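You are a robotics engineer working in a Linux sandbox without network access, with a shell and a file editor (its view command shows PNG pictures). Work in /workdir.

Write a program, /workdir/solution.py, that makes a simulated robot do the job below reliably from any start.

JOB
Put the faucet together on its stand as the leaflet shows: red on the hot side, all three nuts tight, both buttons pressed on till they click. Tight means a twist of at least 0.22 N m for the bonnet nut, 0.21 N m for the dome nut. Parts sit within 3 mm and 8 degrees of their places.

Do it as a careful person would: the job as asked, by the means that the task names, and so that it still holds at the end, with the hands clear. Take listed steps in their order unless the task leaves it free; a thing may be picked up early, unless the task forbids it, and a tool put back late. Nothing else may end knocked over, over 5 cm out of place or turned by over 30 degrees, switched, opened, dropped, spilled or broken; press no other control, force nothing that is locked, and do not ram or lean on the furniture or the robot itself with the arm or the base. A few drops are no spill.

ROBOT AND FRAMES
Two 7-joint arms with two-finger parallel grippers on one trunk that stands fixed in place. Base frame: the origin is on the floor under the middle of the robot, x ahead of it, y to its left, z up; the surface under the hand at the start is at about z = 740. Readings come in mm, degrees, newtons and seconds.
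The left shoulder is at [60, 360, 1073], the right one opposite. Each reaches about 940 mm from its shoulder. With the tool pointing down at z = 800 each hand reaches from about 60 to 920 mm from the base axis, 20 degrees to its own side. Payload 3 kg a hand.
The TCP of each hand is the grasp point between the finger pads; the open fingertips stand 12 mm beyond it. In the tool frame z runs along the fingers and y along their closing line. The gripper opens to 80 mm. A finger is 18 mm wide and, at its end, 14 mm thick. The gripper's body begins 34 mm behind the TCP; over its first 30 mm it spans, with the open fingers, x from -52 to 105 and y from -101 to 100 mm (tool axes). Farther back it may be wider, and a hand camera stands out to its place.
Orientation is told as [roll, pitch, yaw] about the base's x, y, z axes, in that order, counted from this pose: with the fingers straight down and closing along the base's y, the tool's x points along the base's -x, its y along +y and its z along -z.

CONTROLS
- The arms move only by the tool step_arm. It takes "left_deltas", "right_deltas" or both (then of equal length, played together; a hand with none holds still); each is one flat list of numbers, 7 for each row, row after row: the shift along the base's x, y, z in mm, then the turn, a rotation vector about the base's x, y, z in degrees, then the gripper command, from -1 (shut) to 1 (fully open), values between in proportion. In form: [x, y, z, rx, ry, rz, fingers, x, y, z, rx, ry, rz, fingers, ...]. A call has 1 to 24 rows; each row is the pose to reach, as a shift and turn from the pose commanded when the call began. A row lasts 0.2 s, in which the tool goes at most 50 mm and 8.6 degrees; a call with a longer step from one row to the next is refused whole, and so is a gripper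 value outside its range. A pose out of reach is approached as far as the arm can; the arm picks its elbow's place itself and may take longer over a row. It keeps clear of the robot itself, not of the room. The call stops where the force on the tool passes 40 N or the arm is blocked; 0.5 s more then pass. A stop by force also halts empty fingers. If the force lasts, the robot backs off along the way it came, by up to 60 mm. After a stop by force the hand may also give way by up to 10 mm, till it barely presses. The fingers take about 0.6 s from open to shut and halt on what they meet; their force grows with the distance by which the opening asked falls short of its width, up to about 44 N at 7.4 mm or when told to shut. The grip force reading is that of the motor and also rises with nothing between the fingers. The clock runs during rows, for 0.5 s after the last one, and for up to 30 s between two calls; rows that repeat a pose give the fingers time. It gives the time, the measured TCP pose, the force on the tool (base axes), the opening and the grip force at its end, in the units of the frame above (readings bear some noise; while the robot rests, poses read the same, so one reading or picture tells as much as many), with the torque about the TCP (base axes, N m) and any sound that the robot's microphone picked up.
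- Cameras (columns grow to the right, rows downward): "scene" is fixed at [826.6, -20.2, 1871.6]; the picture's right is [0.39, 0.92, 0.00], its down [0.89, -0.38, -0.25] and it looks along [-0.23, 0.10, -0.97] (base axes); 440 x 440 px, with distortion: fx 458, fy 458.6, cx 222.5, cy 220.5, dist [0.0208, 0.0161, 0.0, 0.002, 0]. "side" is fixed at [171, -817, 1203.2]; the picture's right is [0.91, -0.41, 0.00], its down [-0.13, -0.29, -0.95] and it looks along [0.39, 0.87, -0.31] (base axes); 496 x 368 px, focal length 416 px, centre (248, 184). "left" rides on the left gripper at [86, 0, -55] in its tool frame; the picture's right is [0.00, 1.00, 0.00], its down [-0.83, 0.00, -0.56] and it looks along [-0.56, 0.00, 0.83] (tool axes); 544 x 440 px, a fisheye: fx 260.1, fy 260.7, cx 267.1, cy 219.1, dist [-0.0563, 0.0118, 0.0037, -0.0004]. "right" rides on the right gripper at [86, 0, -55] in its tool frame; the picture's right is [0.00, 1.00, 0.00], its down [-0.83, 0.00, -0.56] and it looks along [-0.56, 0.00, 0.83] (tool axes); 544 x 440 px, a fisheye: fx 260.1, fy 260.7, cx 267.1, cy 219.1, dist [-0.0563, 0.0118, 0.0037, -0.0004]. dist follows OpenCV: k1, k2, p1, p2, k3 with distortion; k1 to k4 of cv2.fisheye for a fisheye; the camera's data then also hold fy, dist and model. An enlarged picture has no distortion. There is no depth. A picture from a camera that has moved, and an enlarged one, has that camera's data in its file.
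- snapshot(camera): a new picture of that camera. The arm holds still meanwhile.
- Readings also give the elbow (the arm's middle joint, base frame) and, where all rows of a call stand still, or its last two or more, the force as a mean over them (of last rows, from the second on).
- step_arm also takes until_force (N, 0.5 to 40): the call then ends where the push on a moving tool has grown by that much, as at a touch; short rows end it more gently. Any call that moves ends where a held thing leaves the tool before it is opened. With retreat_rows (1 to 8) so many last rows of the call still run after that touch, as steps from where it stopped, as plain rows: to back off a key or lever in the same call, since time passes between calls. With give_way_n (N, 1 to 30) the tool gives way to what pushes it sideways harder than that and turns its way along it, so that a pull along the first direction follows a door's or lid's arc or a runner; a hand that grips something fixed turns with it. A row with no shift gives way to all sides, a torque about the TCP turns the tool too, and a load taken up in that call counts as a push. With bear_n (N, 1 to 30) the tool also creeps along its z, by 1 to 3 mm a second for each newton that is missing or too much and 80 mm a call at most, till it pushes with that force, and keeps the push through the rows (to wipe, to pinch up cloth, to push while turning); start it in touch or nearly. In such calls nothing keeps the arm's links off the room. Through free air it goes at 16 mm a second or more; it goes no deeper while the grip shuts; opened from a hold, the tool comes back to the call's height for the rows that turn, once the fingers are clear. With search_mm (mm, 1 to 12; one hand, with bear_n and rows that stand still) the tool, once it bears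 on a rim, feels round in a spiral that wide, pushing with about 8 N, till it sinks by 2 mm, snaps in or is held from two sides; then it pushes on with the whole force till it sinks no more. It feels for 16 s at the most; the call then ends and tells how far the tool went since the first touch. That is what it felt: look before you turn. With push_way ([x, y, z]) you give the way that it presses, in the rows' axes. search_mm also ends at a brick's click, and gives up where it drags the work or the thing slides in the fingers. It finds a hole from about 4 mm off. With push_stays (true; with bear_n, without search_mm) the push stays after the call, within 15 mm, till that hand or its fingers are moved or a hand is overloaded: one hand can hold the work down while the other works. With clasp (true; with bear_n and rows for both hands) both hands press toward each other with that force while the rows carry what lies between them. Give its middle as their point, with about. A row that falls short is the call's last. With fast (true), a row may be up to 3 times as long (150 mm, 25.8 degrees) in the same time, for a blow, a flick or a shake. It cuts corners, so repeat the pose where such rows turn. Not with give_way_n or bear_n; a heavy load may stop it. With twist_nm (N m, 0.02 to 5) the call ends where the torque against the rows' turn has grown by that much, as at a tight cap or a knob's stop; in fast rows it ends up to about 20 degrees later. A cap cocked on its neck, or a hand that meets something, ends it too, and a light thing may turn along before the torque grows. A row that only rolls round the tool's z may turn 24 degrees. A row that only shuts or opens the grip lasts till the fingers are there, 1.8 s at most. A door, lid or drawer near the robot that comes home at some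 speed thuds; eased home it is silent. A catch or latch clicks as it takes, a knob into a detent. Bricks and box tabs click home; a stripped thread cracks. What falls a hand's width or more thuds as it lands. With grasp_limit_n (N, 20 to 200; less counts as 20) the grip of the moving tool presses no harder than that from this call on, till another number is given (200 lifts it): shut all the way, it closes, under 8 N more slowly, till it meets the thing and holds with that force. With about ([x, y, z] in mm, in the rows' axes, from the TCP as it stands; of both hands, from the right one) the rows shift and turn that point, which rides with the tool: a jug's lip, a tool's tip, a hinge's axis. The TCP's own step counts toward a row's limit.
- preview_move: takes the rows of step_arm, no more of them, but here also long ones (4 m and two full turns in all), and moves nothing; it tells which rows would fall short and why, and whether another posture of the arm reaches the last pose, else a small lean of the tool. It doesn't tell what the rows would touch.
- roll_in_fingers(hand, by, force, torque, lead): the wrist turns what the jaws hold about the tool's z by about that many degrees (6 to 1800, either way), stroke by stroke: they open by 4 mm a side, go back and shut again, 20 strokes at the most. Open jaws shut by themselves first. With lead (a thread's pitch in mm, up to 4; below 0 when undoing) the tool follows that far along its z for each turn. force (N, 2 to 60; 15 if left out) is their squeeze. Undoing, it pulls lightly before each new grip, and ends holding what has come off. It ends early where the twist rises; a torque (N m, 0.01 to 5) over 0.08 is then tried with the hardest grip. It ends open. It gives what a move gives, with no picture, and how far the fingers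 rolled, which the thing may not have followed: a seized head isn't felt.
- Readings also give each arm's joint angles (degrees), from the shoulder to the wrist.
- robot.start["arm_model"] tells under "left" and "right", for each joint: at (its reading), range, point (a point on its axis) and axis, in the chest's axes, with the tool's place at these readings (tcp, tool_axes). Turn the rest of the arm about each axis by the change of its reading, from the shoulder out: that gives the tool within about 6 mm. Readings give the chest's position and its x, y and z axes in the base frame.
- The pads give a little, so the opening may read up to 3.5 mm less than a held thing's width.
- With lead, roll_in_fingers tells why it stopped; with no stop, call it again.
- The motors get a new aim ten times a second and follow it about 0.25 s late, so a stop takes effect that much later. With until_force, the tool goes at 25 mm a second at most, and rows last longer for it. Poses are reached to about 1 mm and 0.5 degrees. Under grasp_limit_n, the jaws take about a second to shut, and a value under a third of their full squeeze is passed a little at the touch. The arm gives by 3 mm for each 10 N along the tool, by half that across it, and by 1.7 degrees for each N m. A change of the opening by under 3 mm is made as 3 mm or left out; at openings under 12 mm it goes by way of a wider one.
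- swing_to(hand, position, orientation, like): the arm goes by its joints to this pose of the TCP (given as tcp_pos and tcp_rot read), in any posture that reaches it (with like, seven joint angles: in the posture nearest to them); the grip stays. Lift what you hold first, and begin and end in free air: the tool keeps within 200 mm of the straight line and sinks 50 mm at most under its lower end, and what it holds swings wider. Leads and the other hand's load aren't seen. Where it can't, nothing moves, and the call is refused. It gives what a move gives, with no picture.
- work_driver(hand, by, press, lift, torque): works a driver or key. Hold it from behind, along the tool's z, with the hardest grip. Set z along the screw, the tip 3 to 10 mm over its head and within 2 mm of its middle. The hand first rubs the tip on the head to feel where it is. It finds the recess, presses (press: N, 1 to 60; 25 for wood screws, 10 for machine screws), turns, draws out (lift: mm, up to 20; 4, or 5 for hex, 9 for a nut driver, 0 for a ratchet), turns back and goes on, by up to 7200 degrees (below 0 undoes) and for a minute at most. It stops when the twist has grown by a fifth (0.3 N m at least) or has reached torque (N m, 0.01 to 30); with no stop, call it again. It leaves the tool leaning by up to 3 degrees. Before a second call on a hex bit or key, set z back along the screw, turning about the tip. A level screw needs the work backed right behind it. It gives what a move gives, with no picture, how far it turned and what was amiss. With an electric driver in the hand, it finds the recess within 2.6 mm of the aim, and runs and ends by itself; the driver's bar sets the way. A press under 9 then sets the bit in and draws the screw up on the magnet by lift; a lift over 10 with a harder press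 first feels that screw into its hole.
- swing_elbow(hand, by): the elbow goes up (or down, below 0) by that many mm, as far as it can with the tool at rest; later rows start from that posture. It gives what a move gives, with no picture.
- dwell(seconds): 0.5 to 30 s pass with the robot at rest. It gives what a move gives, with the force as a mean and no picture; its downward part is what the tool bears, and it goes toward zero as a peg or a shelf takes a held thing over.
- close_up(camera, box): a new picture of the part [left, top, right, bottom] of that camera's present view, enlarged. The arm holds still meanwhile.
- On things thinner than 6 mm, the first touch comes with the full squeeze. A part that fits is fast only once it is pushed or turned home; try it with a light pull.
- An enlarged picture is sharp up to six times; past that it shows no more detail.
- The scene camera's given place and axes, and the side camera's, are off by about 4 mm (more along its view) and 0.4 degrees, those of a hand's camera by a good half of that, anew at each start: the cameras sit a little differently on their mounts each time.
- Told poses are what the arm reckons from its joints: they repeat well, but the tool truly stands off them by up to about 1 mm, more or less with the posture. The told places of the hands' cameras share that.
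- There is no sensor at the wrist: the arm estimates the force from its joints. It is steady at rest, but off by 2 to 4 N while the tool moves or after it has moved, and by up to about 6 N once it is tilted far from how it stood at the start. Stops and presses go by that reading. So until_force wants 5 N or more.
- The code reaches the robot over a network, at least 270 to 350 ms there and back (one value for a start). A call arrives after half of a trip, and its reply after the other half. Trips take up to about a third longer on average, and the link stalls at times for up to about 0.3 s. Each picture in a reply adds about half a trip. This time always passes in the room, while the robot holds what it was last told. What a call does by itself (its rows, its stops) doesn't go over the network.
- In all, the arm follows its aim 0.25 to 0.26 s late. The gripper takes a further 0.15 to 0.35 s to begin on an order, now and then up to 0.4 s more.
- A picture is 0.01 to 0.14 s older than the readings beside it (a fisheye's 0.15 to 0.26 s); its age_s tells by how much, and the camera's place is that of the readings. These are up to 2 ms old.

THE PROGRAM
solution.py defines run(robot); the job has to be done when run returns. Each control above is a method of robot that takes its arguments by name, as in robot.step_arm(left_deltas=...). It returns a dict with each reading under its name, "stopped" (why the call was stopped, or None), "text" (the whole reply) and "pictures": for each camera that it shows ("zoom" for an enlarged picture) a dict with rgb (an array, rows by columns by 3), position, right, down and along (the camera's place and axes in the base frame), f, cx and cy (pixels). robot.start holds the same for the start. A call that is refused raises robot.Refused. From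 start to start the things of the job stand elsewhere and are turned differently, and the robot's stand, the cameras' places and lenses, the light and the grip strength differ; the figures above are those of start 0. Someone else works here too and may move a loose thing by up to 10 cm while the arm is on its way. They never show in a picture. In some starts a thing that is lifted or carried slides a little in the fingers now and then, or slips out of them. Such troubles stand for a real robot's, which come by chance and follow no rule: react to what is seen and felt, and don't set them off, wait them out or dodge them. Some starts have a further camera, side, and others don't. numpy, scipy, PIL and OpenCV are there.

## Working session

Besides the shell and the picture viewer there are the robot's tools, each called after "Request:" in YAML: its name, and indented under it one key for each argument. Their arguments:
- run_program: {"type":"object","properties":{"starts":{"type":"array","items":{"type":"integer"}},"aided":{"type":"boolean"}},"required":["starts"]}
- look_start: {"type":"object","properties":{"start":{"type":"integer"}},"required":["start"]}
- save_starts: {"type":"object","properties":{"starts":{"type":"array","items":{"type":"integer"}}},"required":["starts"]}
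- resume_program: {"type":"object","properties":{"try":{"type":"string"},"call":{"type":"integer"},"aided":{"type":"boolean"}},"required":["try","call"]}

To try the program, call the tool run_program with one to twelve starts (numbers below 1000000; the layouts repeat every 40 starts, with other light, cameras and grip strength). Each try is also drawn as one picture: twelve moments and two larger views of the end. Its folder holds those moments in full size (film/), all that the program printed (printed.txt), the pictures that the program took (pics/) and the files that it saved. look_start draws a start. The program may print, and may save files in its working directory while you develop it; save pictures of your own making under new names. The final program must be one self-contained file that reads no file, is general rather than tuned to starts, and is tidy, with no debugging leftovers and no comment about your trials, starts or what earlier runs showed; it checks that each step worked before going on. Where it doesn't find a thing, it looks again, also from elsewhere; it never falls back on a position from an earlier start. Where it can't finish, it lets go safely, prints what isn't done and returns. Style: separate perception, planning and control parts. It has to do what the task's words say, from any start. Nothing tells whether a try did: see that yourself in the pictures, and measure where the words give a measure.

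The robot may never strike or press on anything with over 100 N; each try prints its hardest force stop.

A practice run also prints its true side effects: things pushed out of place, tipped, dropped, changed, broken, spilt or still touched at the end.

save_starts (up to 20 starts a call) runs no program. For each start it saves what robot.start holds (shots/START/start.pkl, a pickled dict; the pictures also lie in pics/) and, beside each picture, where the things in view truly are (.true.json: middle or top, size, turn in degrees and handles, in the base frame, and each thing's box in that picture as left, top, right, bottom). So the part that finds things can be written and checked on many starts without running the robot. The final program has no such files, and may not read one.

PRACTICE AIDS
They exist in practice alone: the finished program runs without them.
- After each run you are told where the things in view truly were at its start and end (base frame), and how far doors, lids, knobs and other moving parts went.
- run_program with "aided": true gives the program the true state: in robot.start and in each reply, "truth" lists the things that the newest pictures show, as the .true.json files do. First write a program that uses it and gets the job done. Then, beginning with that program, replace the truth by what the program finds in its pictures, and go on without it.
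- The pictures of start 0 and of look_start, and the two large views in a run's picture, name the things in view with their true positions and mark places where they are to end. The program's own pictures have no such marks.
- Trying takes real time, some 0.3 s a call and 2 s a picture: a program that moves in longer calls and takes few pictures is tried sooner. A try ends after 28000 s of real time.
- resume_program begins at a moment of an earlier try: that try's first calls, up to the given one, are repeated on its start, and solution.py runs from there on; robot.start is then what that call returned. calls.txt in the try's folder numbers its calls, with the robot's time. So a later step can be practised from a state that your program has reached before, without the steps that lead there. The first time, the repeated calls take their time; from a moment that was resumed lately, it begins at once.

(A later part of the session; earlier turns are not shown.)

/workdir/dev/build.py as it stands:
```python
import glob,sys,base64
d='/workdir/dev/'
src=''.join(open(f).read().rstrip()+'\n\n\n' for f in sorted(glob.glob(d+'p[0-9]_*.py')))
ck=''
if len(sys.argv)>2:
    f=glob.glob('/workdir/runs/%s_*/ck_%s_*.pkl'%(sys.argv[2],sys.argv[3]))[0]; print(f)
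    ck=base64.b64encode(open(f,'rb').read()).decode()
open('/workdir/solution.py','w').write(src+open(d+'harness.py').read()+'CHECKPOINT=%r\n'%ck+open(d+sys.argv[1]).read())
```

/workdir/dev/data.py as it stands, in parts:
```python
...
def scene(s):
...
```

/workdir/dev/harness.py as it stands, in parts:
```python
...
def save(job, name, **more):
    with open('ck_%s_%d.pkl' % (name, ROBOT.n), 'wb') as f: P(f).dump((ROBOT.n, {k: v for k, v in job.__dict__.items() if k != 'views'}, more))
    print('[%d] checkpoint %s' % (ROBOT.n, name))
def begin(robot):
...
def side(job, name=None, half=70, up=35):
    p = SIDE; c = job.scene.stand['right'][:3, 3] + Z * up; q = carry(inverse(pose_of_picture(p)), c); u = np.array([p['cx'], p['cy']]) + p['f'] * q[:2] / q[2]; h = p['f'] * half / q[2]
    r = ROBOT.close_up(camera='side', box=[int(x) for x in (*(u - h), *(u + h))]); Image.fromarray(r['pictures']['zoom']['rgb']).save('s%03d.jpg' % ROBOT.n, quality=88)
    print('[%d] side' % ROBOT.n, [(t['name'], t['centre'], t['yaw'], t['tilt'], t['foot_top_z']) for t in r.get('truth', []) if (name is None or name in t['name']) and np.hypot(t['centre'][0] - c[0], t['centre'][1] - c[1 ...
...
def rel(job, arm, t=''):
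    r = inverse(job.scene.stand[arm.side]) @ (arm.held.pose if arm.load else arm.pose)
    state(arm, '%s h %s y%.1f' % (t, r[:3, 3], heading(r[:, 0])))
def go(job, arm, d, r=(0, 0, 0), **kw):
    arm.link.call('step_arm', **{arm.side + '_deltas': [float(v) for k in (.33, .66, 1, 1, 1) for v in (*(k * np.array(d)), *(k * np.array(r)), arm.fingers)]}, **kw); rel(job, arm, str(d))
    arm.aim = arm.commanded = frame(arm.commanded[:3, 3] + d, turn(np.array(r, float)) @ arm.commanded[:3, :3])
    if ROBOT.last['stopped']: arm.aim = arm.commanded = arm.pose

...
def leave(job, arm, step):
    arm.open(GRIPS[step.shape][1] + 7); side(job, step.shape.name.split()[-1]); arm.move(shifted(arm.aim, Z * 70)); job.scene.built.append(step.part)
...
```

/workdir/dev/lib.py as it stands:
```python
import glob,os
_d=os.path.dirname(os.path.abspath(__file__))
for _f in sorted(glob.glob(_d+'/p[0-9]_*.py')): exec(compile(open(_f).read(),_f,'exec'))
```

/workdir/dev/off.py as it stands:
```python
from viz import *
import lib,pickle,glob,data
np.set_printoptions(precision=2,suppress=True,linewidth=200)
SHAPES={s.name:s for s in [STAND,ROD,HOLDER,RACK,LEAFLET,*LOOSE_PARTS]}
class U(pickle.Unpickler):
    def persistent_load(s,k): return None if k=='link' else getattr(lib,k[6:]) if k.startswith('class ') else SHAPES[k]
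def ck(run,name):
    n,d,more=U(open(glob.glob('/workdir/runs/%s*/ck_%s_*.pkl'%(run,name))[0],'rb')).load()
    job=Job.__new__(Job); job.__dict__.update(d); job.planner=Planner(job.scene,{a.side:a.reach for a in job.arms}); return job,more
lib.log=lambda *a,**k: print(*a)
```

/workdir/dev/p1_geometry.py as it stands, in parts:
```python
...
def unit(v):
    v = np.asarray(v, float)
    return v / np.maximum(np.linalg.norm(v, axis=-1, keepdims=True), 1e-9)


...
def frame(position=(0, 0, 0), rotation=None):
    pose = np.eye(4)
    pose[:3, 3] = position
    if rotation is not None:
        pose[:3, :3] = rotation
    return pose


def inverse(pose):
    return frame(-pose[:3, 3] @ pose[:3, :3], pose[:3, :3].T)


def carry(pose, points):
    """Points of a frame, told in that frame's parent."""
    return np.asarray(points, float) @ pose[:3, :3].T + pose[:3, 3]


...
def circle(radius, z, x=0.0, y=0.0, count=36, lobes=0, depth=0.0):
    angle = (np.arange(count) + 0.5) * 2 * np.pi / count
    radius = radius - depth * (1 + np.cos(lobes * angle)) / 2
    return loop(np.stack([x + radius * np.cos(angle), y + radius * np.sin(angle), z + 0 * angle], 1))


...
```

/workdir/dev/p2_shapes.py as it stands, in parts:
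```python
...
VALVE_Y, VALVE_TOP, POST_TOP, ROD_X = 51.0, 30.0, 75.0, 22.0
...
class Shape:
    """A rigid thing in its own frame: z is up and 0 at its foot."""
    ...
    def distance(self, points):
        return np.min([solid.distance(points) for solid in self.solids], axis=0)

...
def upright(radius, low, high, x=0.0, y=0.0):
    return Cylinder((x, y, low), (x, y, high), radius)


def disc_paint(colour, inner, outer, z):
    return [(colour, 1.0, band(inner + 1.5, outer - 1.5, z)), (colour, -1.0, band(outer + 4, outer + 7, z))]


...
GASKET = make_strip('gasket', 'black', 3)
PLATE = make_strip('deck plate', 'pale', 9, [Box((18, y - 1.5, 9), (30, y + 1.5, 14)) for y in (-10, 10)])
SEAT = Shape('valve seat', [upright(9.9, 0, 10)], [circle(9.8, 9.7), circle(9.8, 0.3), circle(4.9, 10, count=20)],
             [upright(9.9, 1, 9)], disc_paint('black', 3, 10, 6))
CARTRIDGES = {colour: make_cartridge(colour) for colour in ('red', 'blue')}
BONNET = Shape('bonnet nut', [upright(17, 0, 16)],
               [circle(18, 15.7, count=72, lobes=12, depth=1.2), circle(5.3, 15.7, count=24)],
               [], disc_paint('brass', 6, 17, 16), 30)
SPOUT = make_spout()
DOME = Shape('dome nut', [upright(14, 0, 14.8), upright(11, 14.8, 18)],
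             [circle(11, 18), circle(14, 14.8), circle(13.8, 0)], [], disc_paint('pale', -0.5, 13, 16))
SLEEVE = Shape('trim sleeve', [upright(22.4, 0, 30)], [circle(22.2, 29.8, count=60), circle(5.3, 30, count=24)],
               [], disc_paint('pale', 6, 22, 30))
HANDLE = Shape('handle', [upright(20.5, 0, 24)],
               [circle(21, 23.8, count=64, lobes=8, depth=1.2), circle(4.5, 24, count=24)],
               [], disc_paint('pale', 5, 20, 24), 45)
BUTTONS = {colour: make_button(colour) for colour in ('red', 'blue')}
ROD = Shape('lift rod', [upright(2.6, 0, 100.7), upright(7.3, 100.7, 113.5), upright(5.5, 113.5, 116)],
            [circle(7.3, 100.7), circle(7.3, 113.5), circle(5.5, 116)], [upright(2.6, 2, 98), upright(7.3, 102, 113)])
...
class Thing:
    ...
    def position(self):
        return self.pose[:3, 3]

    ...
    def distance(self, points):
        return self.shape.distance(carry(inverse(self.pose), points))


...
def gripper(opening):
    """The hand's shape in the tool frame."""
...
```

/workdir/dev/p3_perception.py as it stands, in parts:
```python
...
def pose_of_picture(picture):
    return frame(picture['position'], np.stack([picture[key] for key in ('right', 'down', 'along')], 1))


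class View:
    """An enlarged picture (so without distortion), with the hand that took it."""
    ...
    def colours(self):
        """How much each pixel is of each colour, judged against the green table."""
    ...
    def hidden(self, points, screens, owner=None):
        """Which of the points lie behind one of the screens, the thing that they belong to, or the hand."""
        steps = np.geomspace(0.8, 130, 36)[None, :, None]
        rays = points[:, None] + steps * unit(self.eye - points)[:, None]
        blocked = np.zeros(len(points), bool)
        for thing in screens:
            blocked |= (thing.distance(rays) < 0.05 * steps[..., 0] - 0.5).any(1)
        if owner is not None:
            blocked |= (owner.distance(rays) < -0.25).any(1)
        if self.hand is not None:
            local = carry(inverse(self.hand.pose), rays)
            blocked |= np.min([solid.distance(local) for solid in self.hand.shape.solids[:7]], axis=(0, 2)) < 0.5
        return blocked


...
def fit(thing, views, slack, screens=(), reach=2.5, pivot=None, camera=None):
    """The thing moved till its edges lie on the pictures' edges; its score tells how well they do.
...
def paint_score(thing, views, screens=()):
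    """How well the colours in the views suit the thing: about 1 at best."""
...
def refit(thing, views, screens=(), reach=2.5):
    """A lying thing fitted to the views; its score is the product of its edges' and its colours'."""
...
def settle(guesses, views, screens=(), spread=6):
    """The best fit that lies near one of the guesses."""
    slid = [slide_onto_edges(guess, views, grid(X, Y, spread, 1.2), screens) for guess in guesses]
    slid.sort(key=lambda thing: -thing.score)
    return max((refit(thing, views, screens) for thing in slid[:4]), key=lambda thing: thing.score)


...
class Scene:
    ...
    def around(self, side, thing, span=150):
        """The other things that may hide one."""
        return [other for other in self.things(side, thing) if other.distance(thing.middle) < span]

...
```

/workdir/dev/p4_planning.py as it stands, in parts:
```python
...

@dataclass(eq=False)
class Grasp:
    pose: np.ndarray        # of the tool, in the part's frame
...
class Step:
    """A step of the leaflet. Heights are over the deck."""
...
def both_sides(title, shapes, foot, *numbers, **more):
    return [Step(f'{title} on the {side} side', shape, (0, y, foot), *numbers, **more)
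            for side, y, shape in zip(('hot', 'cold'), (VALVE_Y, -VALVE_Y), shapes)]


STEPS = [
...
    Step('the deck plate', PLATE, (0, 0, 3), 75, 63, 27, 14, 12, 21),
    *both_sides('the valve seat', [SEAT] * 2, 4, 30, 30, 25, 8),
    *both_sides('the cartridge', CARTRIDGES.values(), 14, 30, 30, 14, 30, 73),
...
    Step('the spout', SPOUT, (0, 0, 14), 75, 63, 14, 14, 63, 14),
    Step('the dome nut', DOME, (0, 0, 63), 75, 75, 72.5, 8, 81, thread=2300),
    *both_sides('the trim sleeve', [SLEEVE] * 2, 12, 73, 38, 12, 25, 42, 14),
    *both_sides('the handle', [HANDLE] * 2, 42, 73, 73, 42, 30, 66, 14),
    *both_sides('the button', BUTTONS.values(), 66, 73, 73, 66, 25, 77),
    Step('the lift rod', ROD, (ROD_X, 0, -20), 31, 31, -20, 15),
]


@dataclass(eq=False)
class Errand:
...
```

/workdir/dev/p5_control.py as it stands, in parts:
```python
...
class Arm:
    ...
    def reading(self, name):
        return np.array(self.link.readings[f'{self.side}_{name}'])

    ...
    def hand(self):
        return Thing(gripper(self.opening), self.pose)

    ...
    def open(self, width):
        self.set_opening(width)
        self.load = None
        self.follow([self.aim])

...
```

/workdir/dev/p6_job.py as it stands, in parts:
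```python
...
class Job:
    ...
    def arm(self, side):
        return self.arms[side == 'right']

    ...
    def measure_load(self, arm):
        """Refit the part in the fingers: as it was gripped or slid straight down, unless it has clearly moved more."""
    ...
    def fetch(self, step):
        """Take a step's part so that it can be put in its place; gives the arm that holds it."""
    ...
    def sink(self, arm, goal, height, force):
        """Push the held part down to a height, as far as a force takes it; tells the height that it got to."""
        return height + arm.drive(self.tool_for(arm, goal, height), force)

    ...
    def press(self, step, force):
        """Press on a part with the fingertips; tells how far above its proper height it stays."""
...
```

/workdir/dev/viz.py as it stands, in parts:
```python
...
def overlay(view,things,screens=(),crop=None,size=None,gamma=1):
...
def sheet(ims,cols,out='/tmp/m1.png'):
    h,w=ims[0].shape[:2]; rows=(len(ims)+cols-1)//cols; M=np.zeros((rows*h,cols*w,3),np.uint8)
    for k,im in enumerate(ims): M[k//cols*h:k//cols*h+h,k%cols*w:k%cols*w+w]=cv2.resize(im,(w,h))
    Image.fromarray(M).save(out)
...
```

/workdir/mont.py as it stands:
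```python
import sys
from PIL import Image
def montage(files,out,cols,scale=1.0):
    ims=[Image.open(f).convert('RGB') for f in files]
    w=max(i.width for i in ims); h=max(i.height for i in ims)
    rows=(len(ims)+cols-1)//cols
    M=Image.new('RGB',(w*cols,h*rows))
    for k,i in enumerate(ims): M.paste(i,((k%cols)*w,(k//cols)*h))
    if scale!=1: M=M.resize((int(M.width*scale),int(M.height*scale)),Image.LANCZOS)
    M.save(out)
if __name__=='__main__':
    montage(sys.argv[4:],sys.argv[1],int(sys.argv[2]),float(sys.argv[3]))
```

View /tmp/m1.png

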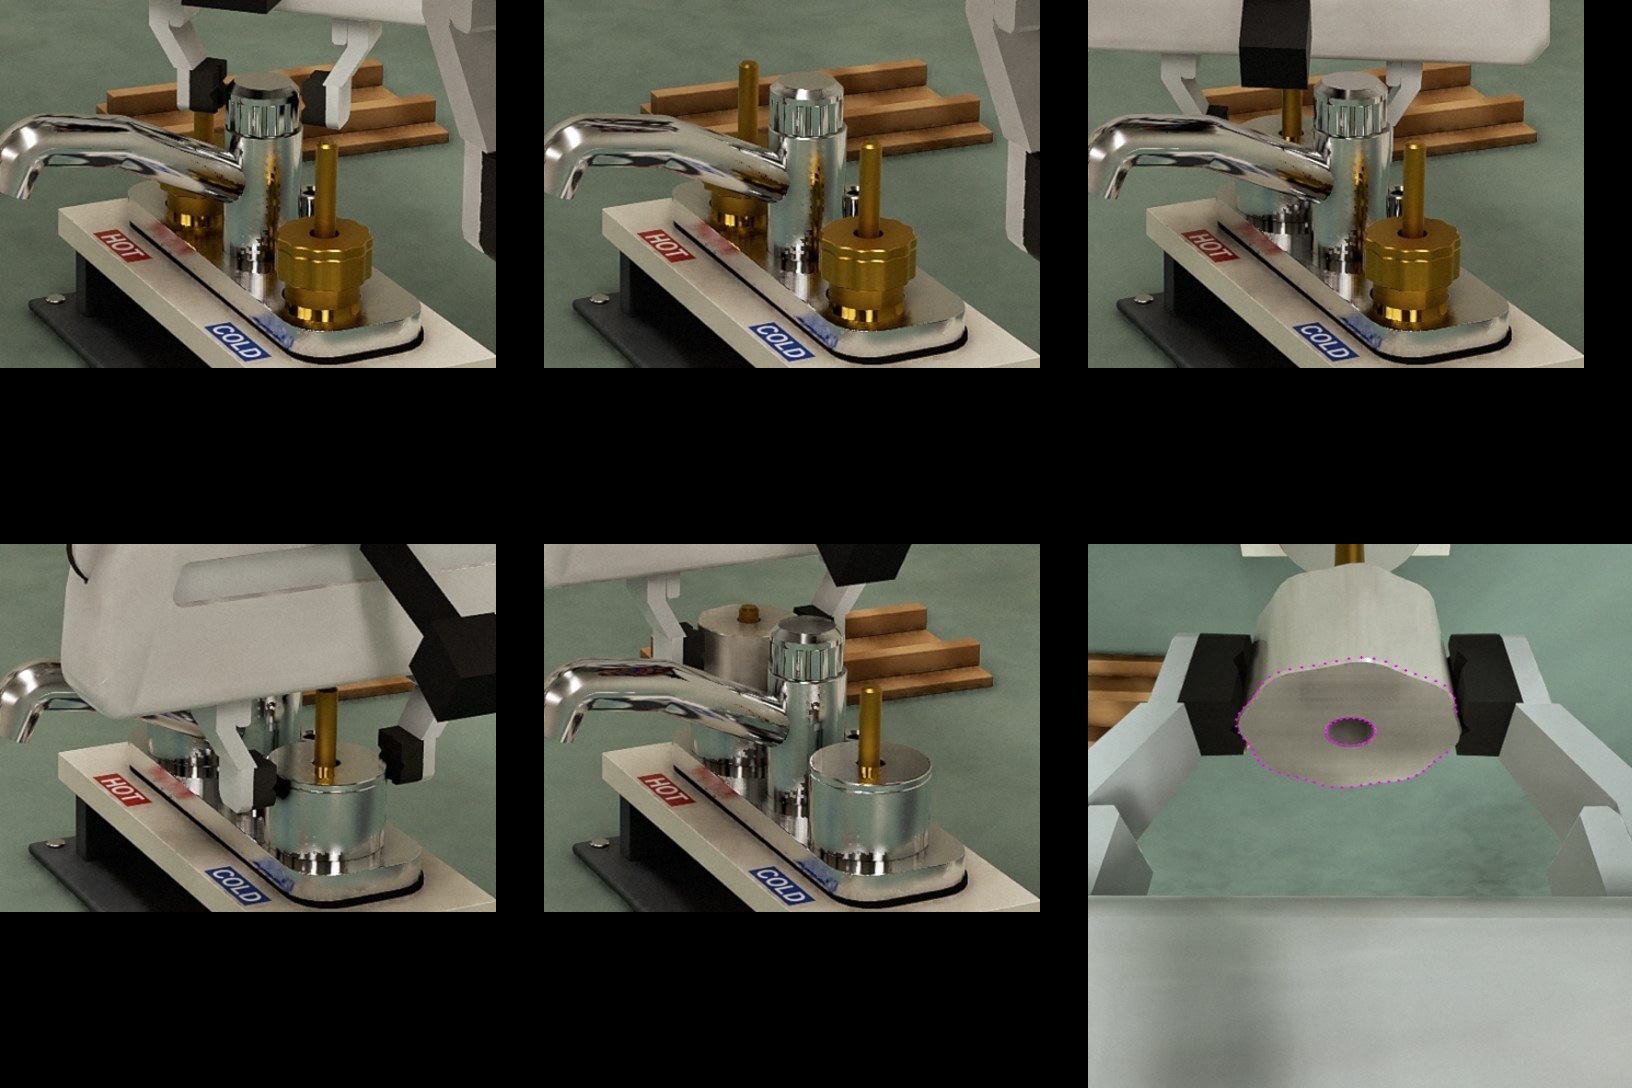

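```bash
cd /workdir/dev; cat > t17.py <<'E'
from off import *
for r,n in (('033','nuts'),('033','spout'),('035','domeon'),('035','sleeves')):
    job,_=ck(r,n); print(n,[(t.shape.name,t.position[:2].round()) for t in job.scene.loose])
E
python t17.py
```

```text
nuts [('lift rod', array([ 816., -111.])), ('red button', array([512.,  84.])), ('blue button', array([442.,  40.])), ('handle', array([391., -95.])), ('handle', array([ 583., -205.])), ('spout', array([715., 154.])), ('trim sleeve', array([ 664., -259.])), ('trim sleeve', array([ 746., -335.])), ('dome nut', array([511.,  34.]))]
spout [('lift rod', array([ 816., -111.])), ('blue button', array([442.,  40.])), ('handle', array([ 583., -205.])), ('trim sleeve', array([ 664., -259.])), ('trim sleeve', array([ 746., -335.])), ('red button', array([490., -60.])), ('dome nut', array([390., 120.]))]
domeon [('lift rod', array([ 816., -111.])), ('blue button', array([442.,  40.])), ('handle', array([ 583., -205.])), ('trim sleeve', array([ 664., -259.])), ('trim sleeve', array([ 746., -335.])), ('red button', array([490., -60.]))]
sleeves [('lift rod', array([ 816., -111.])), ('blue button', array([442.,  40.])), ('handle', array([ 583., -205.])), ('red button', array([490., -60.]))]
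```

```bash
cd /workdir/dev; ls ../runs/033_start0/pics | grep zoom.png | tr '\n' ' '; sed -n '1,3p;520,527p' ../runs/033_start0/calls.txt; ls ../runs/033_start0/pics | wc -l
```

```text
253_zoom.png 254_zoom.png 256_zoom.png 259_zoom.png 262_zoom.png 265_zoom.png 376_zoom.png 379_zoom.png 380_zoom.png 382_zoom.png 385_zoom.png 387_zoom.png 389_zoom.png 392_zoom.png 399_zoom.png 400_zoom.png 402_zoom.png 405_zoom.png 407_zoom.png 411_zoom.png 524_zoom.png 528_zoom.png 529_zoom.png 531_zoom.png 535_zoom.png 537_zoom.png 539_zoom.png 541_zoom.png 547_zoom.png 548_zoom.png 550_zoom.png 553_zoom.png 555_zoom.png 557_zoom.png 559_zoom.png 566_zoom.png 567_zoom.png 569_zoom.png 573_zoom.png 575_zoom.png 577_zoom.png 586_zoom.png 587_zoom.png 589_zoom.png 593_zoom.png 595_zoom.png 597_zoom.png 599_zoom.png 601_zoom.png 607_zoom.png 612_zoom.png 613_zoom.png 1 3.8 s step_arm
2 5.5 s step_arm
3 5.8 s close_up
520 883.5 s step_arm
521 885.0 s step_arm
522 890.7 s step_arm
523 894.4 s step_arm
524 894.8 s close_up
525 896.1 s close_up
526 898.2 s step_arm
527 898.5 s close_up
104
```

```bash
cd /workdir/dev; cat > t17.py <<'E'
from off import *
job,_=ck('033','nuts'); arm=job.arms[1]; S=job.scene
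p=data.pic('/workdir/runs/033_start0/pics/586_zoom.png'); v=View(p,arm.camera,Thing(gripper(32),pose_of_picture(p)@inverse(arm.eye)))
h=[t for t in S.loose if t.shape is HANDLE][0]; o=S.around('right',h)
a=refit(h,[v],o); b=settle([h],[v],o); print(a.score,b.score,paint_score(h,[v],o),fit(h,[v],[4,4,0,0,0,6]).score, a.position)
sheet([overlay(v,[h,a]),(np.dstack([v.colours[k] for k in('pale','green','blue')])*255).astype(np.uint8)],2)
E
python t17.py
```

```text
0.0 0.0 -0.15042225 0.12426978079761629 [393.18 -90.82 740.  ]
```

View /tmp/m1.png

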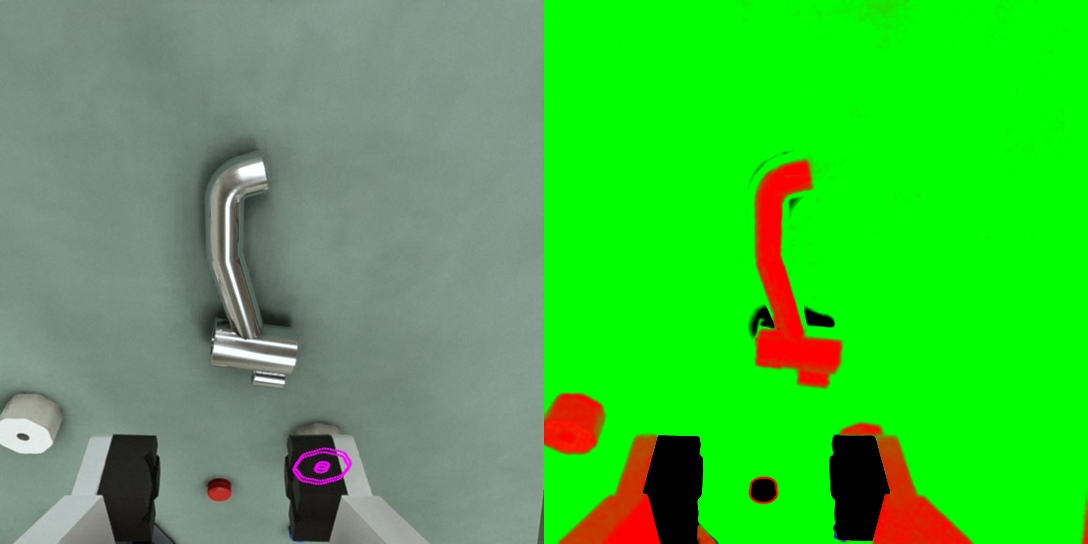

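```bash
cd /workdir/dev; python - <<'E'
p='p3_perception.py'; s=open(p).read()
s=s.replace("""            local = carry(inverse(self.hand.pose), rays)
            blocked |= np.min([solid.distance(local) for solid in self.hand.shape.solids[:7]], axis=(0, 2)) < 0.5
""","""            lengths = np.minimum(np.arange(50, 140, 2.5), np.linalg.norm(points - self.eye, axis=1)[:, None] - 0.8)
            local = carry(inverse(self.hand.pose), self.eye + lengths[..., None] * unit(points - self.eye)[:, None])
            blocked |= np.min([solid.distance(local) for solid in self.hand.shape.solids[:7]], axis=(0, 2)) < 0.5
""")
open(p,'w').write(s)
p='p4_planning.py'; s=open(p).read()
old=s[s.index("STEPS = ["):s.index("@dataclass(eq=False)\nclass Errand")]
new='''STEPS = [
    Step('the gasket', GASKET, (0, 0, 0), 75, 63, 30.5, 34, 3, 21),
    Step('the deck plate', PLATE, (0, 0, 3), 75, 63, 27, 14, 13, 21),
    *both_sides('the valve seat', [SEAT] * 2, 4, 30, 30, 25, 8),
    *both_sides('the cartridge', CARTRIDGES.values(), 14, 30, 30, 14, 30, 73),
    *both_sides('the bonnet nut', [BONNET] * 2, 21.5, 73, 73, 26.5, 8, 37.5, 14, 1090),
    Step('the spout', SPOUT, (0, 0, 13.5), 75, 63, 13.5, 14, 63, 14),
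    Step('the dome nut', DOME, (0, 0, 63), 75, 75, 72.5, 8, 81, thread=2160),
    *both_sides('the trim sleeve', [SLEEVE] * 2, 13, 73, 38, 13, 14, 43, 14),
    *both_sides('the handle', [HANDLE] * 2, 43, 73, 73, 43, 14, 67, 14),
    *both_sides('the button', BUTTONS.values(), 67, 73, 73, 67, 25, 78),
    Step('the lift rod', ROD, (ROD_X, 0, -20), 32, 32, -20, 15),
]


'''
s=s.replace(old,new); open(p,'w').write(s)
E
cat > x2.py <<'E'
def steps(job,arm,goal,hs,f):
    for h in hs:
        got=job.sink(arm,goal,h,f); rel(job,arm,'sank')
        if got>h+2: break
def run(robot):
    job,m=begin(robot); job.scene.loose.append(Thing(HANDLE,frame((391,-95,740))))
    job.scene.built=[s.part for s in STEPS[:12]]
    for step in STEPS[12:14]:
        arm,goal=fetch(job,step); steps(job,arm,goal,(68,40),14); leave(job,arm,step)
    save(job,'handles')
    for step in STEPS[14:16]:
        arm,goal=fetch(job,step)
        for k in range(16):
            go(job,arm,(0,0,-1))
            if arm.reading('force')[2]>28: break
        job.measure_load(arm); leave(job,arm,step); job.press(step,30); side(job,'button')
    save(job,'buttons')
    step=STEPS[16]; arm,goal=fetch(job,step); side(job,'rod',100); save(job,'rod',arm=arm,goal=goal); steps(job,arm,goal,(28,20,10,0,-10,-20,-30),10); leave(job,arm,step); side(job,'rod',100)
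E
python build.py x2.py 035 sleeves
```

```text
/workdir/runs/035_start0/ck_sleeves_798.pkl
```

Request:
resume_program:
  try: "035_start0"
  call: 798
  aided: true

```text
start 0: the program crashed; ended at 1666 s after 167 calls; force stops 0; side effects: none; picture: runs/036_start0/film.png
truly, at the start (base frame, mm): deck gasket middle [729.0, 328.0, 759.0], turned -94.0 degrees; deck plate middle [539.0, 391.0, 747.0], turned 46.0 degrees; valve seat middle [673.0, 426.0, 745.0], turned 22.0 degrees; red cartridge middle [468.0, 116.0, 770.0], turned -121.0 degrees; trim sleeve middle [666.0, -260.0, 755.0], turned 88.0 degrees; faucet handle middle [392.0, -95.0, 752.0], turned -36.0 degrees; valve seat middle [560.0, 262.0, 745.0], turned 29.0 degrees; blue cartridge middle [645.0, -94.0, 770.0], turned 158.0 degrees; trim sleeve middle [747.0, -335.0, 755.0], turned 8.0 degrees; faucet handle middle [585.0, -205.0, 752.0], turned 114.0 degrees; faucet spout middle [720.0, 98.0, 753.0], turned 54.0 degrees; lift rod middle [815.0, -111.0, 810.0], turned -61.0 degrees; bonnet nut middle [387.0, 250.0, 748.0], turned -113.0 degrees; red index button middle [513.0, 84.0, 745.0], turned 154.0 degrees; bonnet nut middle [830.0, 103.0, 748.0], turned -7.0 degrees; blue index button middle [443.0, 40.0, 745.0], turned 124.0 degrees
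truly, at the end (base frame, mm): deck gasket middle [629.0, 49.0, 791.0], turned -90.0 degrees; deck plate middle [628.0, 50.0, 800.0], turned -90.0 degrees; red cartridge middle [626.0, 101.0, 833.0], turned -122.0 degrees; trim sleeve middle [626.0, 102.0, 818.0], turned 87.0 degrees; faucet handle middle [625.0, 101.0, 845.0], turned -37.0 degrees; blue cartridge middle [625.0, -1.0, 833.0], turned 153.0 degrees; trim sleeve middle [626.0, -1.0, 818.0], turned 54.0 degrees; faucet handle middle [625.0, -1.0, 845.0], turned 150.0 degrees; faucet spout middle [582.0, 50.0, 839.0], turned -91.0 degrees; lift rod middle [380.0, -55.0, 745.0], turned -11.0 degrees; bonnet nut middle [625.0, 101.0, 820.0], turned -136.0 degrees; red index button middle [626.0, 101.0, 864.0], turned 79.0 degrees; bonnet nut middle [625.0, -1.0, 820.0], turned -81.0 degrees; blue index button middle [625.0, 0.0, 864.0], turned 168.0 degrees; dome nut middle [625.0, 50.0, 862.0], turned -78.0 degrees; spout holder middle [768.0, -137.0, 760.0], turned -61.0 degrees
 0.    0.19] o 20.5 heard: snap
[922] (0, 0, -1) h [  0.86 -54.89  68.77] y45.1 F [-0.3 -2.8 16.9] T [-0.15  0.03  0.19] o 20.5 
[923] (0, 0, -1) h [  0.86 -54.89  68.77] y45.1 F [-1.  -1.9 18.9] T [-0.15  0.01  0.18] o 20.5 
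[924]   in hand blue button@[625.5  -4.2 858.1] y45.2 t0.5 s0.66 shift [-0.02 -0.02  0.66] free 0.63
[926] side [('red index button', [626.0, 101.0, 864.0], 79.0, 0, [858.0, 869.0]), ('blue index button', [625.0, 0.0, 864.0], 168.0, 0, [858.0, 869.0])]
[934]     drive [ 0.4  -0.43  5.2 ] [-2.   1.8  5.3]
[935]   pressed the button on the cold side right 1.20
[936] side [('red index button', [626.0, 101.0, 864.0], 79.0, 0, [858.0, 869.0]), ('blue index button', [625.0, 0.0, 864.0], 168.0, 0, [858.0, 869.0])]
[936] checkpoint buttons
[936] pick lift rod@[ 815.9 -111.   752. ] y28.6 t0.0 s0.00 right yaw 29 lean 15 cost 3.44
[945]   gripped 14.00 44.6
[946]   in hand lift rod@[ 816.2 -110.2  752.4] y28.6 t1.4 s0.65 shift [ 0.   -0.51 -0.41] free 0.70
[948]   in hand lift rod@[ 815.  -110.1  782.6] y28.6 t1.4 s0.67 shift [ 0.01  0.01 -0.65] free 0.80
[948] set down at [390.     0.15 740.  ]
[950]   in hand lift rod@[389.8   0.7 799.8] y90.1 t0.1 s0.64 shift [-0.01 -0.44  0.86] free 0.86
[952]     drive [ 0.96 -0.09  3.3 ] [ 0.3 -0.1  3.8]
[955] pick lift rod@[390.    0.1 740. ] y90.0 t0.0 s0.00 left yaw -90 lean 0 cost 4.39
Traceback (most recent call last):
  File "solution.py", line 1697, in run
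    step=STEPS[16]; arm,goal=fetch(job,step); side(job,'rod',100); save(job,'rod',arm=arm,goal=goal); steps(job,arm,goal,(28,20,10,0,-10,-20,-30),10); leave(job,arm,step); side(job,'rod',100)
                             ~~~~~^^^^^^^^^^
  File "solution.py", line 1674, in fetch
    arm = job.fetch(step); goal = job.hover(arm, step); job.align(arm, goal, step.entry + 1.5); return arm, goal
  File "solution.py", line 1527, in fetch
    arm = self.pick(errand)
  File "solution.py", line 1468, in pick
    self.close_on(arm, thing, grasp)
    ~~~~~~~~~~~~~^^^^^^^^^^^^^^^^^^^
  File "solution.py", line 1431, in close_on
    arm.grip(thing, grasp.width)
    ~~~~~~~~^^^^^^^^^^^^^^^^^^^^
  File "solution.py", line 1324, in grip
    raise Trouble(f'the fingers missed the {thing.shape.name}')
<run_path>.Trouble: the fingers missed the lift rod
```

```bash
cd /workdir/runs/036_start0; grep -v '  drive' printed.txt | sed -n '1,200p' | sed 's/ T \[[^]]*\]//' | grep -v 'stroke' | sed -n '12,75p' | cut -c1-130; ls *.jpg *.pkl | tr '\n' ' '; python /workdir/mont.py /tmp/m1.png 3 1 s*.jpg
```

```text
[837]   in hand handle@[624.3  -1.1 873.3] y104.5 t0.3 s0.71 shift [-0.16 -0.08 -0.61] free 0.84
[842]   aligned 4 [-0.49 -0.26 -0.29] [ 0.07 -0.12 -0.01]
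[843] sank h [  0.35 -51.14  68.31] y104.4 F [0.6 2.3 1.2] o 41.4 
[847] sank h [  0.22 -51.05  44.21] y104.4 F [0.1 1.2 1.7] o 41.4 stopped in row 3 (right hand): F
[849] side [('faucet handle', [625.0, 101.0, 845.0], -37.0, 0, [833.0, 857.0]), ('faucet handle', [625.0, -1.0, 845.0], 149.0, 0, 
[850] checkpoint handles
[850] pick red button@[490. -60. 740.] y-90.0 t0.0 s0.00 right yaw 75 lean 0 cost 4.82
[859]   gripped 20.70 43.8
[860]   in hand red button@[487.8 -60.8 741.1] y-90.0 t0.0 s0.83 shift [-0.02  0.68 -0.21] free 0.84
[863]   in hand red button@[624.8 101.2 873.2] y-75.7 t0.2 s0.82 shift [-0.05  0.11 -0.16] free 0.79
[864]   aligned 0 [-0.06  0.02 -0.05] [0.12 0.07 0.19]
[865] (0, 0, -1) h [ 0.26 50.85 73.45] y-75.0 F [-1.  -0.8  1.9] o 20.7 
[866] (0, 0, -1) h [ 0.36 51.05 72.45] y-75.0 F [-0.9 -0.4  1.8] o 20.7 
[867] (0, 0, -1) h [ 0.16 50.54 71.55] y-75.0 F [-0.9 -1.5  1.5] o 20.7 
[868] (0, 0, -1) h [ 0.16 50.54 70.55] y-75.0 F [-0.8 -0.8  1.7] o 20.7 
[869] (0, 0, -1) h [ 0.26 50.55 70.35] y-75.0 F [-0.7 -0.6  3.9] o 20.7 
[870] (0, 0, -1) h [ 0.26 50.55 70.25] y-75.0 F [-1.1 -1.   6. ] o 20.7 
[871] (0, 0, -1) h [ 0.08 50.64 70.25] y-75.0 F [-0.4 -1.8  7.8] o 20.7 
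[872] (0, 0, -1) h [ 0.38 50.67 70.15] y-75.0 F [-2.  -2.3  9.7] o 20.7 
[873] (0, 0, -1) h [ 0.31 50.77 70.15] y-75.0 F [-1.2 -2.9 11.4] o 20.7 
[874] (0, 0, -1) h [ 0.48 50.87 70.05] y-75.0 F [-3.  -3.2 13.1] o 20.7 
[875] (0, 0, -1) h [ 0.51 50.87 70.05] y-75.0 F [-2.4 -4.  14.8] o 20.7 
[876] (0, 0, -1) h [ 0.51 50.97 70.05] y-75.0 F [-2.5 -3.8 14.8] o 20.7 
[877] (0, 0, -1) h [ 0.3  51.17 70.25] y-75.0 F [-2.9 -4.6 16.5] o 20.7 
[878] (0, 0, -1) h [ 0.6  51.17 70.15] y-75.0 F [-4.8 -5.2 18.4] o 20.7 
[879] (0, 0, -1) h [ 0.22 50.15 69.05] y-75.0 F [-4.6 -5.8 18.9] o 20.7 heard: snap
[880] (0, 0, -1) h [ 0.24 50.15 69.05] y-75.0 F [-4.8 -6.8 21.9] o 20.7 
[881]   in hand red button@[624.6 100.  859.8] y-75.3 t0.1 s0.79 shift [-0.07 -0.05 -0.76] free 0.80
[883] side [('red index button', [626.0, 101.0, 864.0], 79.0, 0, [858.0, 869.0])]
[892]   pressed the button on the hot side left 0.50
[893] side [('red index button', [626.0, 101.0, 864.0], 79.0, 0, [858.0, 869.0])]
[893] pick blue button@[441.8  40.  740. ] y0.0 t0.0 s0.67 left yaw -135 lean 0 cost 4.94
[902]   gripped 20.50 43.4
[903]   in hand blue button@[440.6  38.3 742.9] y-0.0 t0.0 s0.53 shift [-0.01  0.15 -1.27] free 0.74
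[906]   in hand blue button@[624.4   0.  873.1] y45.3 t0.3 s0.55 shift [ 0.   -0.15 -0.4 ] free 0.52
[907]   aligned 0 [-0.39  0.11  0.57] [-0.3  -0.03  0.09]
[908] (0, 0, -1) h [ -0.34 -50.94  75.07] y45.2 F [ 1.5 -0.9  2.2] o 20.5 
[909] (0, 0, -1) h [ -0.24 -51.44  74.97] y45.2 F [ 1.1 -0.8  3.8] o 20.5 
[910] (0, 0, -1) h [  0.09 -52.16  75.07] y45.2 F [ 1.2 -1.   5.2] o 20.5 
[911] (0, 0, -1) h [  0.42 -52.24  75.07] y45.1 F [ 1.3 -1.6  7.2] o 20.5 
[912] (0, 0, -1) h [  0.54 -52.46  74.97] y45.1 F [ 1.  -1.5  8.6] o 20.5 
[913] (0, 0, -1) h [  0.44 -52.96  74.67] y45.1 F [ 0.6 -1.  10.5] o 20.5 
[914] (0, 0, -1) h [  1.04 -53.56  74.37] y45.1 F [ 1.7 -2.  10.4] o 20.5 
[915] (0, 0, -1) h [  0.33 -55.53  70.58] y45.0 F [ 3.4 -8.1  5.5] o 20.5 
[916] (0, 0, -1) h [  0.36 -55.41  70.27] y45.0 F [ 2.7 -7.3  8.4] o 20.5 
[917] (0, 0, -1) h [  0.36 -55.41  70.27] y45.0 F [ 2.7 -6.9  8.3] o 20.5 
[918] (0, 0, -1) h [  0.46 -55.31  70.07] y45.0 F [ 2.5 -6.7 10.4] o 20.5 
[919] (0, 0, -1) h [  0.76 -55.31  70.17] y45.0 F [ 1.3 -6.2 12.4] o 20.5 
[920] (0, 0, -1) h [  0.86 -55.39  69.97] y45.1 F [ 1.  -4.2 14.8] o 20.5 
[921] (0, 0, -1) h [  0.86 -54.99  68.87] y45.1 F [ 0.5 -3.  15. ] o 20.5 heard: snap
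[922] (0, 0, -1) h [  0.86 -54.89  68.77] y45.1 F [-0.3 -2.8 16.9] o 20.5 
[923] (0, 0, -1) h [  0.86 -54.89  68.77] y45.1 F [-1.  -1.9 18.9] o 20.5 
[924]   in hand blue button@[625.5  -4.2 858.1] y45.2 t0.5 s0.66 shift [-0.02 -0.02  0.66] free 0.63
[926] side [('red index button', [626.0, 101.0, 864.0], 79.0, 0, [858.0, 869.0]), ('blue index button', [625.0, 0.0, 864.0], 168.0
[935]   pressed the button on the cold side right 1.20
[936] side [('red index button', [626.0, 101.0, 864.0], 79.0, 0, [858.0, 869.0]), ('blue index button', [625.0, 0.0, 864.0], 168.0
[936] checkpoint buttons
[936] pick lift rod@[ 815.9 -111.   752. ] y28.6 t0.0 s0.00 right yaw 29 lean 15 cost 3.44
[945]   gripped 14.00 44.6
[946]   in hand lift rod@[ 816.2 -110.2  752.4] y28.6 t1.4 s0.65 shift [ 0.   -0.51 -0.41] free 0.70
[948]   in hand lift rod@[ 815.  -110.1  782.6] y28.6 t1.4 s0.67 shift [ 0.01  0.01 -0.65] free 0.80
[948] set down at [390.     0.15 740.  ]
[950]   in hand lift rod@[389.8   0.7 799.8] y90.1 t0.1 s0.64 shift [-0.01 -0.44  0.86] free 0.86
[955] pick lift rod@[390.    0.1 740. ] y90.0 t0.0 s0.00 left yaw -90 lean 0 cost 4.39
ck_buttons_936.pkl ck_handles_850.pkl s823.jpg s849.jpg s883.jpg s893.jpg s926.jpg s936.jpg v808.jpg v811.jpg v834.jpg v837.jpg v860.jpg v863.jpg v881.jpg v903.jpg v906.jpg v924.jpg v946.jpg v948.jpg v950.jpg 
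```

View /tmp/m1.png

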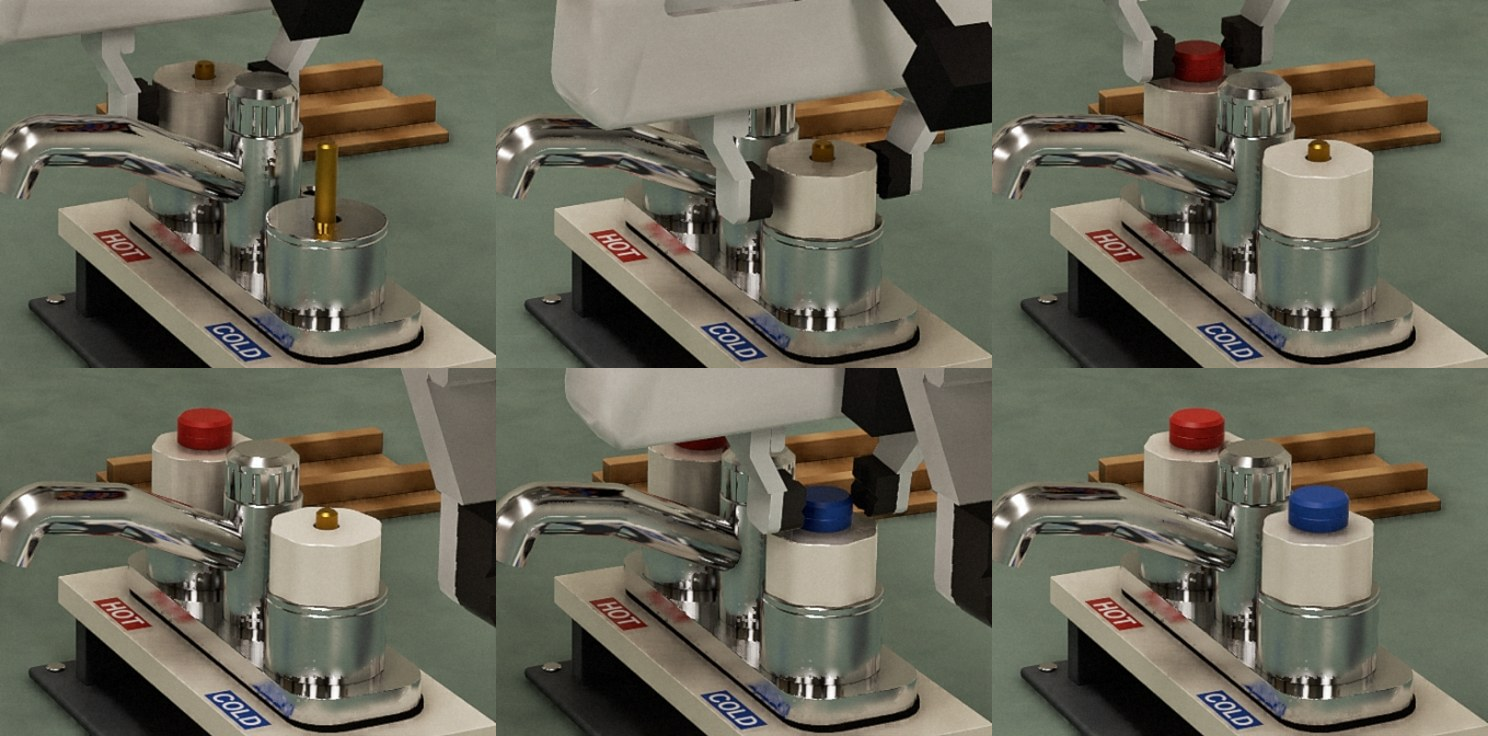

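```bash
cd /workdir/runs/036_start0; ls pics | grep zoom.png | tr '\n' ' '; python /workdir/mont.py /tmp/m1.png 3 0.9 v860.jpg v863.jpg v946.jpg v903.jpg v906.jpg v924.jpg
```

```text
1000_zoom.png 1002_zoom.png 1012_zoom.png 1014_zoom.png 1015_zoom.png 1017_zoom.png 1020_zoom.png 1023_zoom.png 1025_zoom.png 1027_zoom.png 1035_zoom.png 1036_zoom.png 1038_zoom.png 1041_zoom.png 874_zoom.png 875_zoom.png 877_zoom.png 880_zoom.png 882_zoom.png 885_zoom.png 897_zoom.png 900_zoom.png 901_zoom.png 903_zoom.png 906_zoom.png 908_zoom.png 911_zoom.png 924_zoom.png 927_zoom.png 928_zoom.png 930_zoom.png 933_zoom.png 935_zoom.png 938_zoom.png 956_zoom.png 958_zoom.png 968_zoom.png 971_zoom.png 972_zoom.png 974_zoom.png 977_zoom.png 979_zoom.png 982_zoom.png 
```

View /tmp/m1.png

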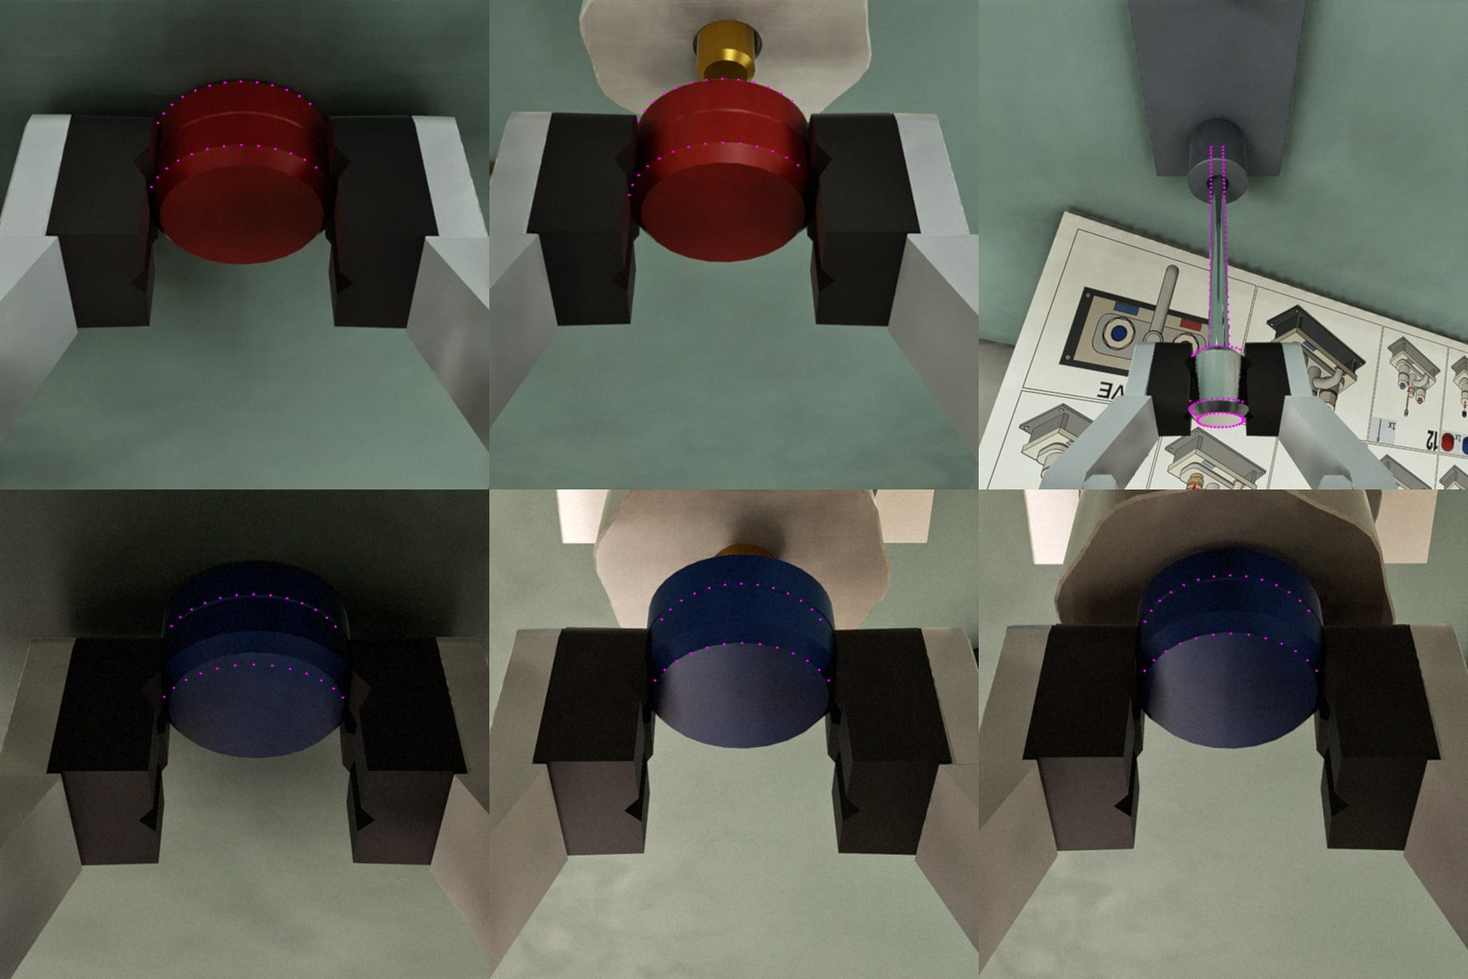

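```bash
cd /workdir/dev; cat > t17.py <<'E'
from off import *
job,_=ck('036','handles'); S=job.scene
def views(ns,arm,op):
    out=[]
    for n,o in zip(ns,op):
        p=data.pic('/workdir/runs/036_start0/pics/%d_zoom.png'%n); out.append(View(p,arm.camera,Thing(gripper(o),pose_of_picture(p)@inverse(arm.eye))))
    return out
R=views((928,930,933),job.arms[1],(34,34,34)); B=views((972,974,977),job.arms[0],(34,34,34))
def shape(r1,z1,z2,z3,r=10.9):
    return Shape('b',[upright(r,0,z2),upright(r1,z2,z1)],[circle(r1,z1),circle(r,z2),circle(r,z3),circle(r,0)],[upright(r,1,z2)],disc_paint('red',-0.5,11,9))
res=[]
for r1 in (9.4,9.7,10):
  for z2 in (8.6,9,9.4,9.8):
    for z3 in (4,4.5,5,5.5):
        sh=shape(r1,11,z2,z3)
        a=fit(Thing(sh,frame((487.8,-60.8,741))),R,[2,2,1,0,0,0]); res.append((a.score,r1,z2,z3,a.position))
res.sort(key=lambda r:-r[0])
for r in res[:6]: print(r)
sh=shape(res[0][1],11,*res[0][2:4]); a=fit(Thing(sh,frame((487.8,-60.8,741))),R,[2,2,1,0,0,0]); b=fit(Thing(sh,frame((441.8,40,740))),B,[2,2,1,0,0,0]); print(b.score,b.position)
sheet([overlay(v,[a],gamma=1.5,crop=1.6,size=400) for v in R]+[overlay(v,[b],gamma=1.8,crop=1.6,size=400) for v in B],3)
E
python t17.py
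```

```text
(np.float64(0.8697998232550641), 9.4, 9.4, 5, array([488.82, -61.03, 740.92]))
(np.float64(0.8692283911201734), 9.4, 9.4, 4.5, array([488.83, -61.05, 741.  ]))
(np.float64(0.8607795789191), 9.4, 9, 4.5, array([488.83, -61.  , 741.07]))
(np.float64(0.8548591550966185), 9.4, 9, 5, array([488.83, -61.  , 740.98]))
(np.float64(0.8472226367001682), 9.4, 9.4, 4, array([488.86, -60.99, 740.97]))
(np.float64(0.8445062215278365), 9.4, 9.8, 5, array([488.82, -61.04, 740.83]))
0.8336252468462159 [442.76  40.31 741.01]
```

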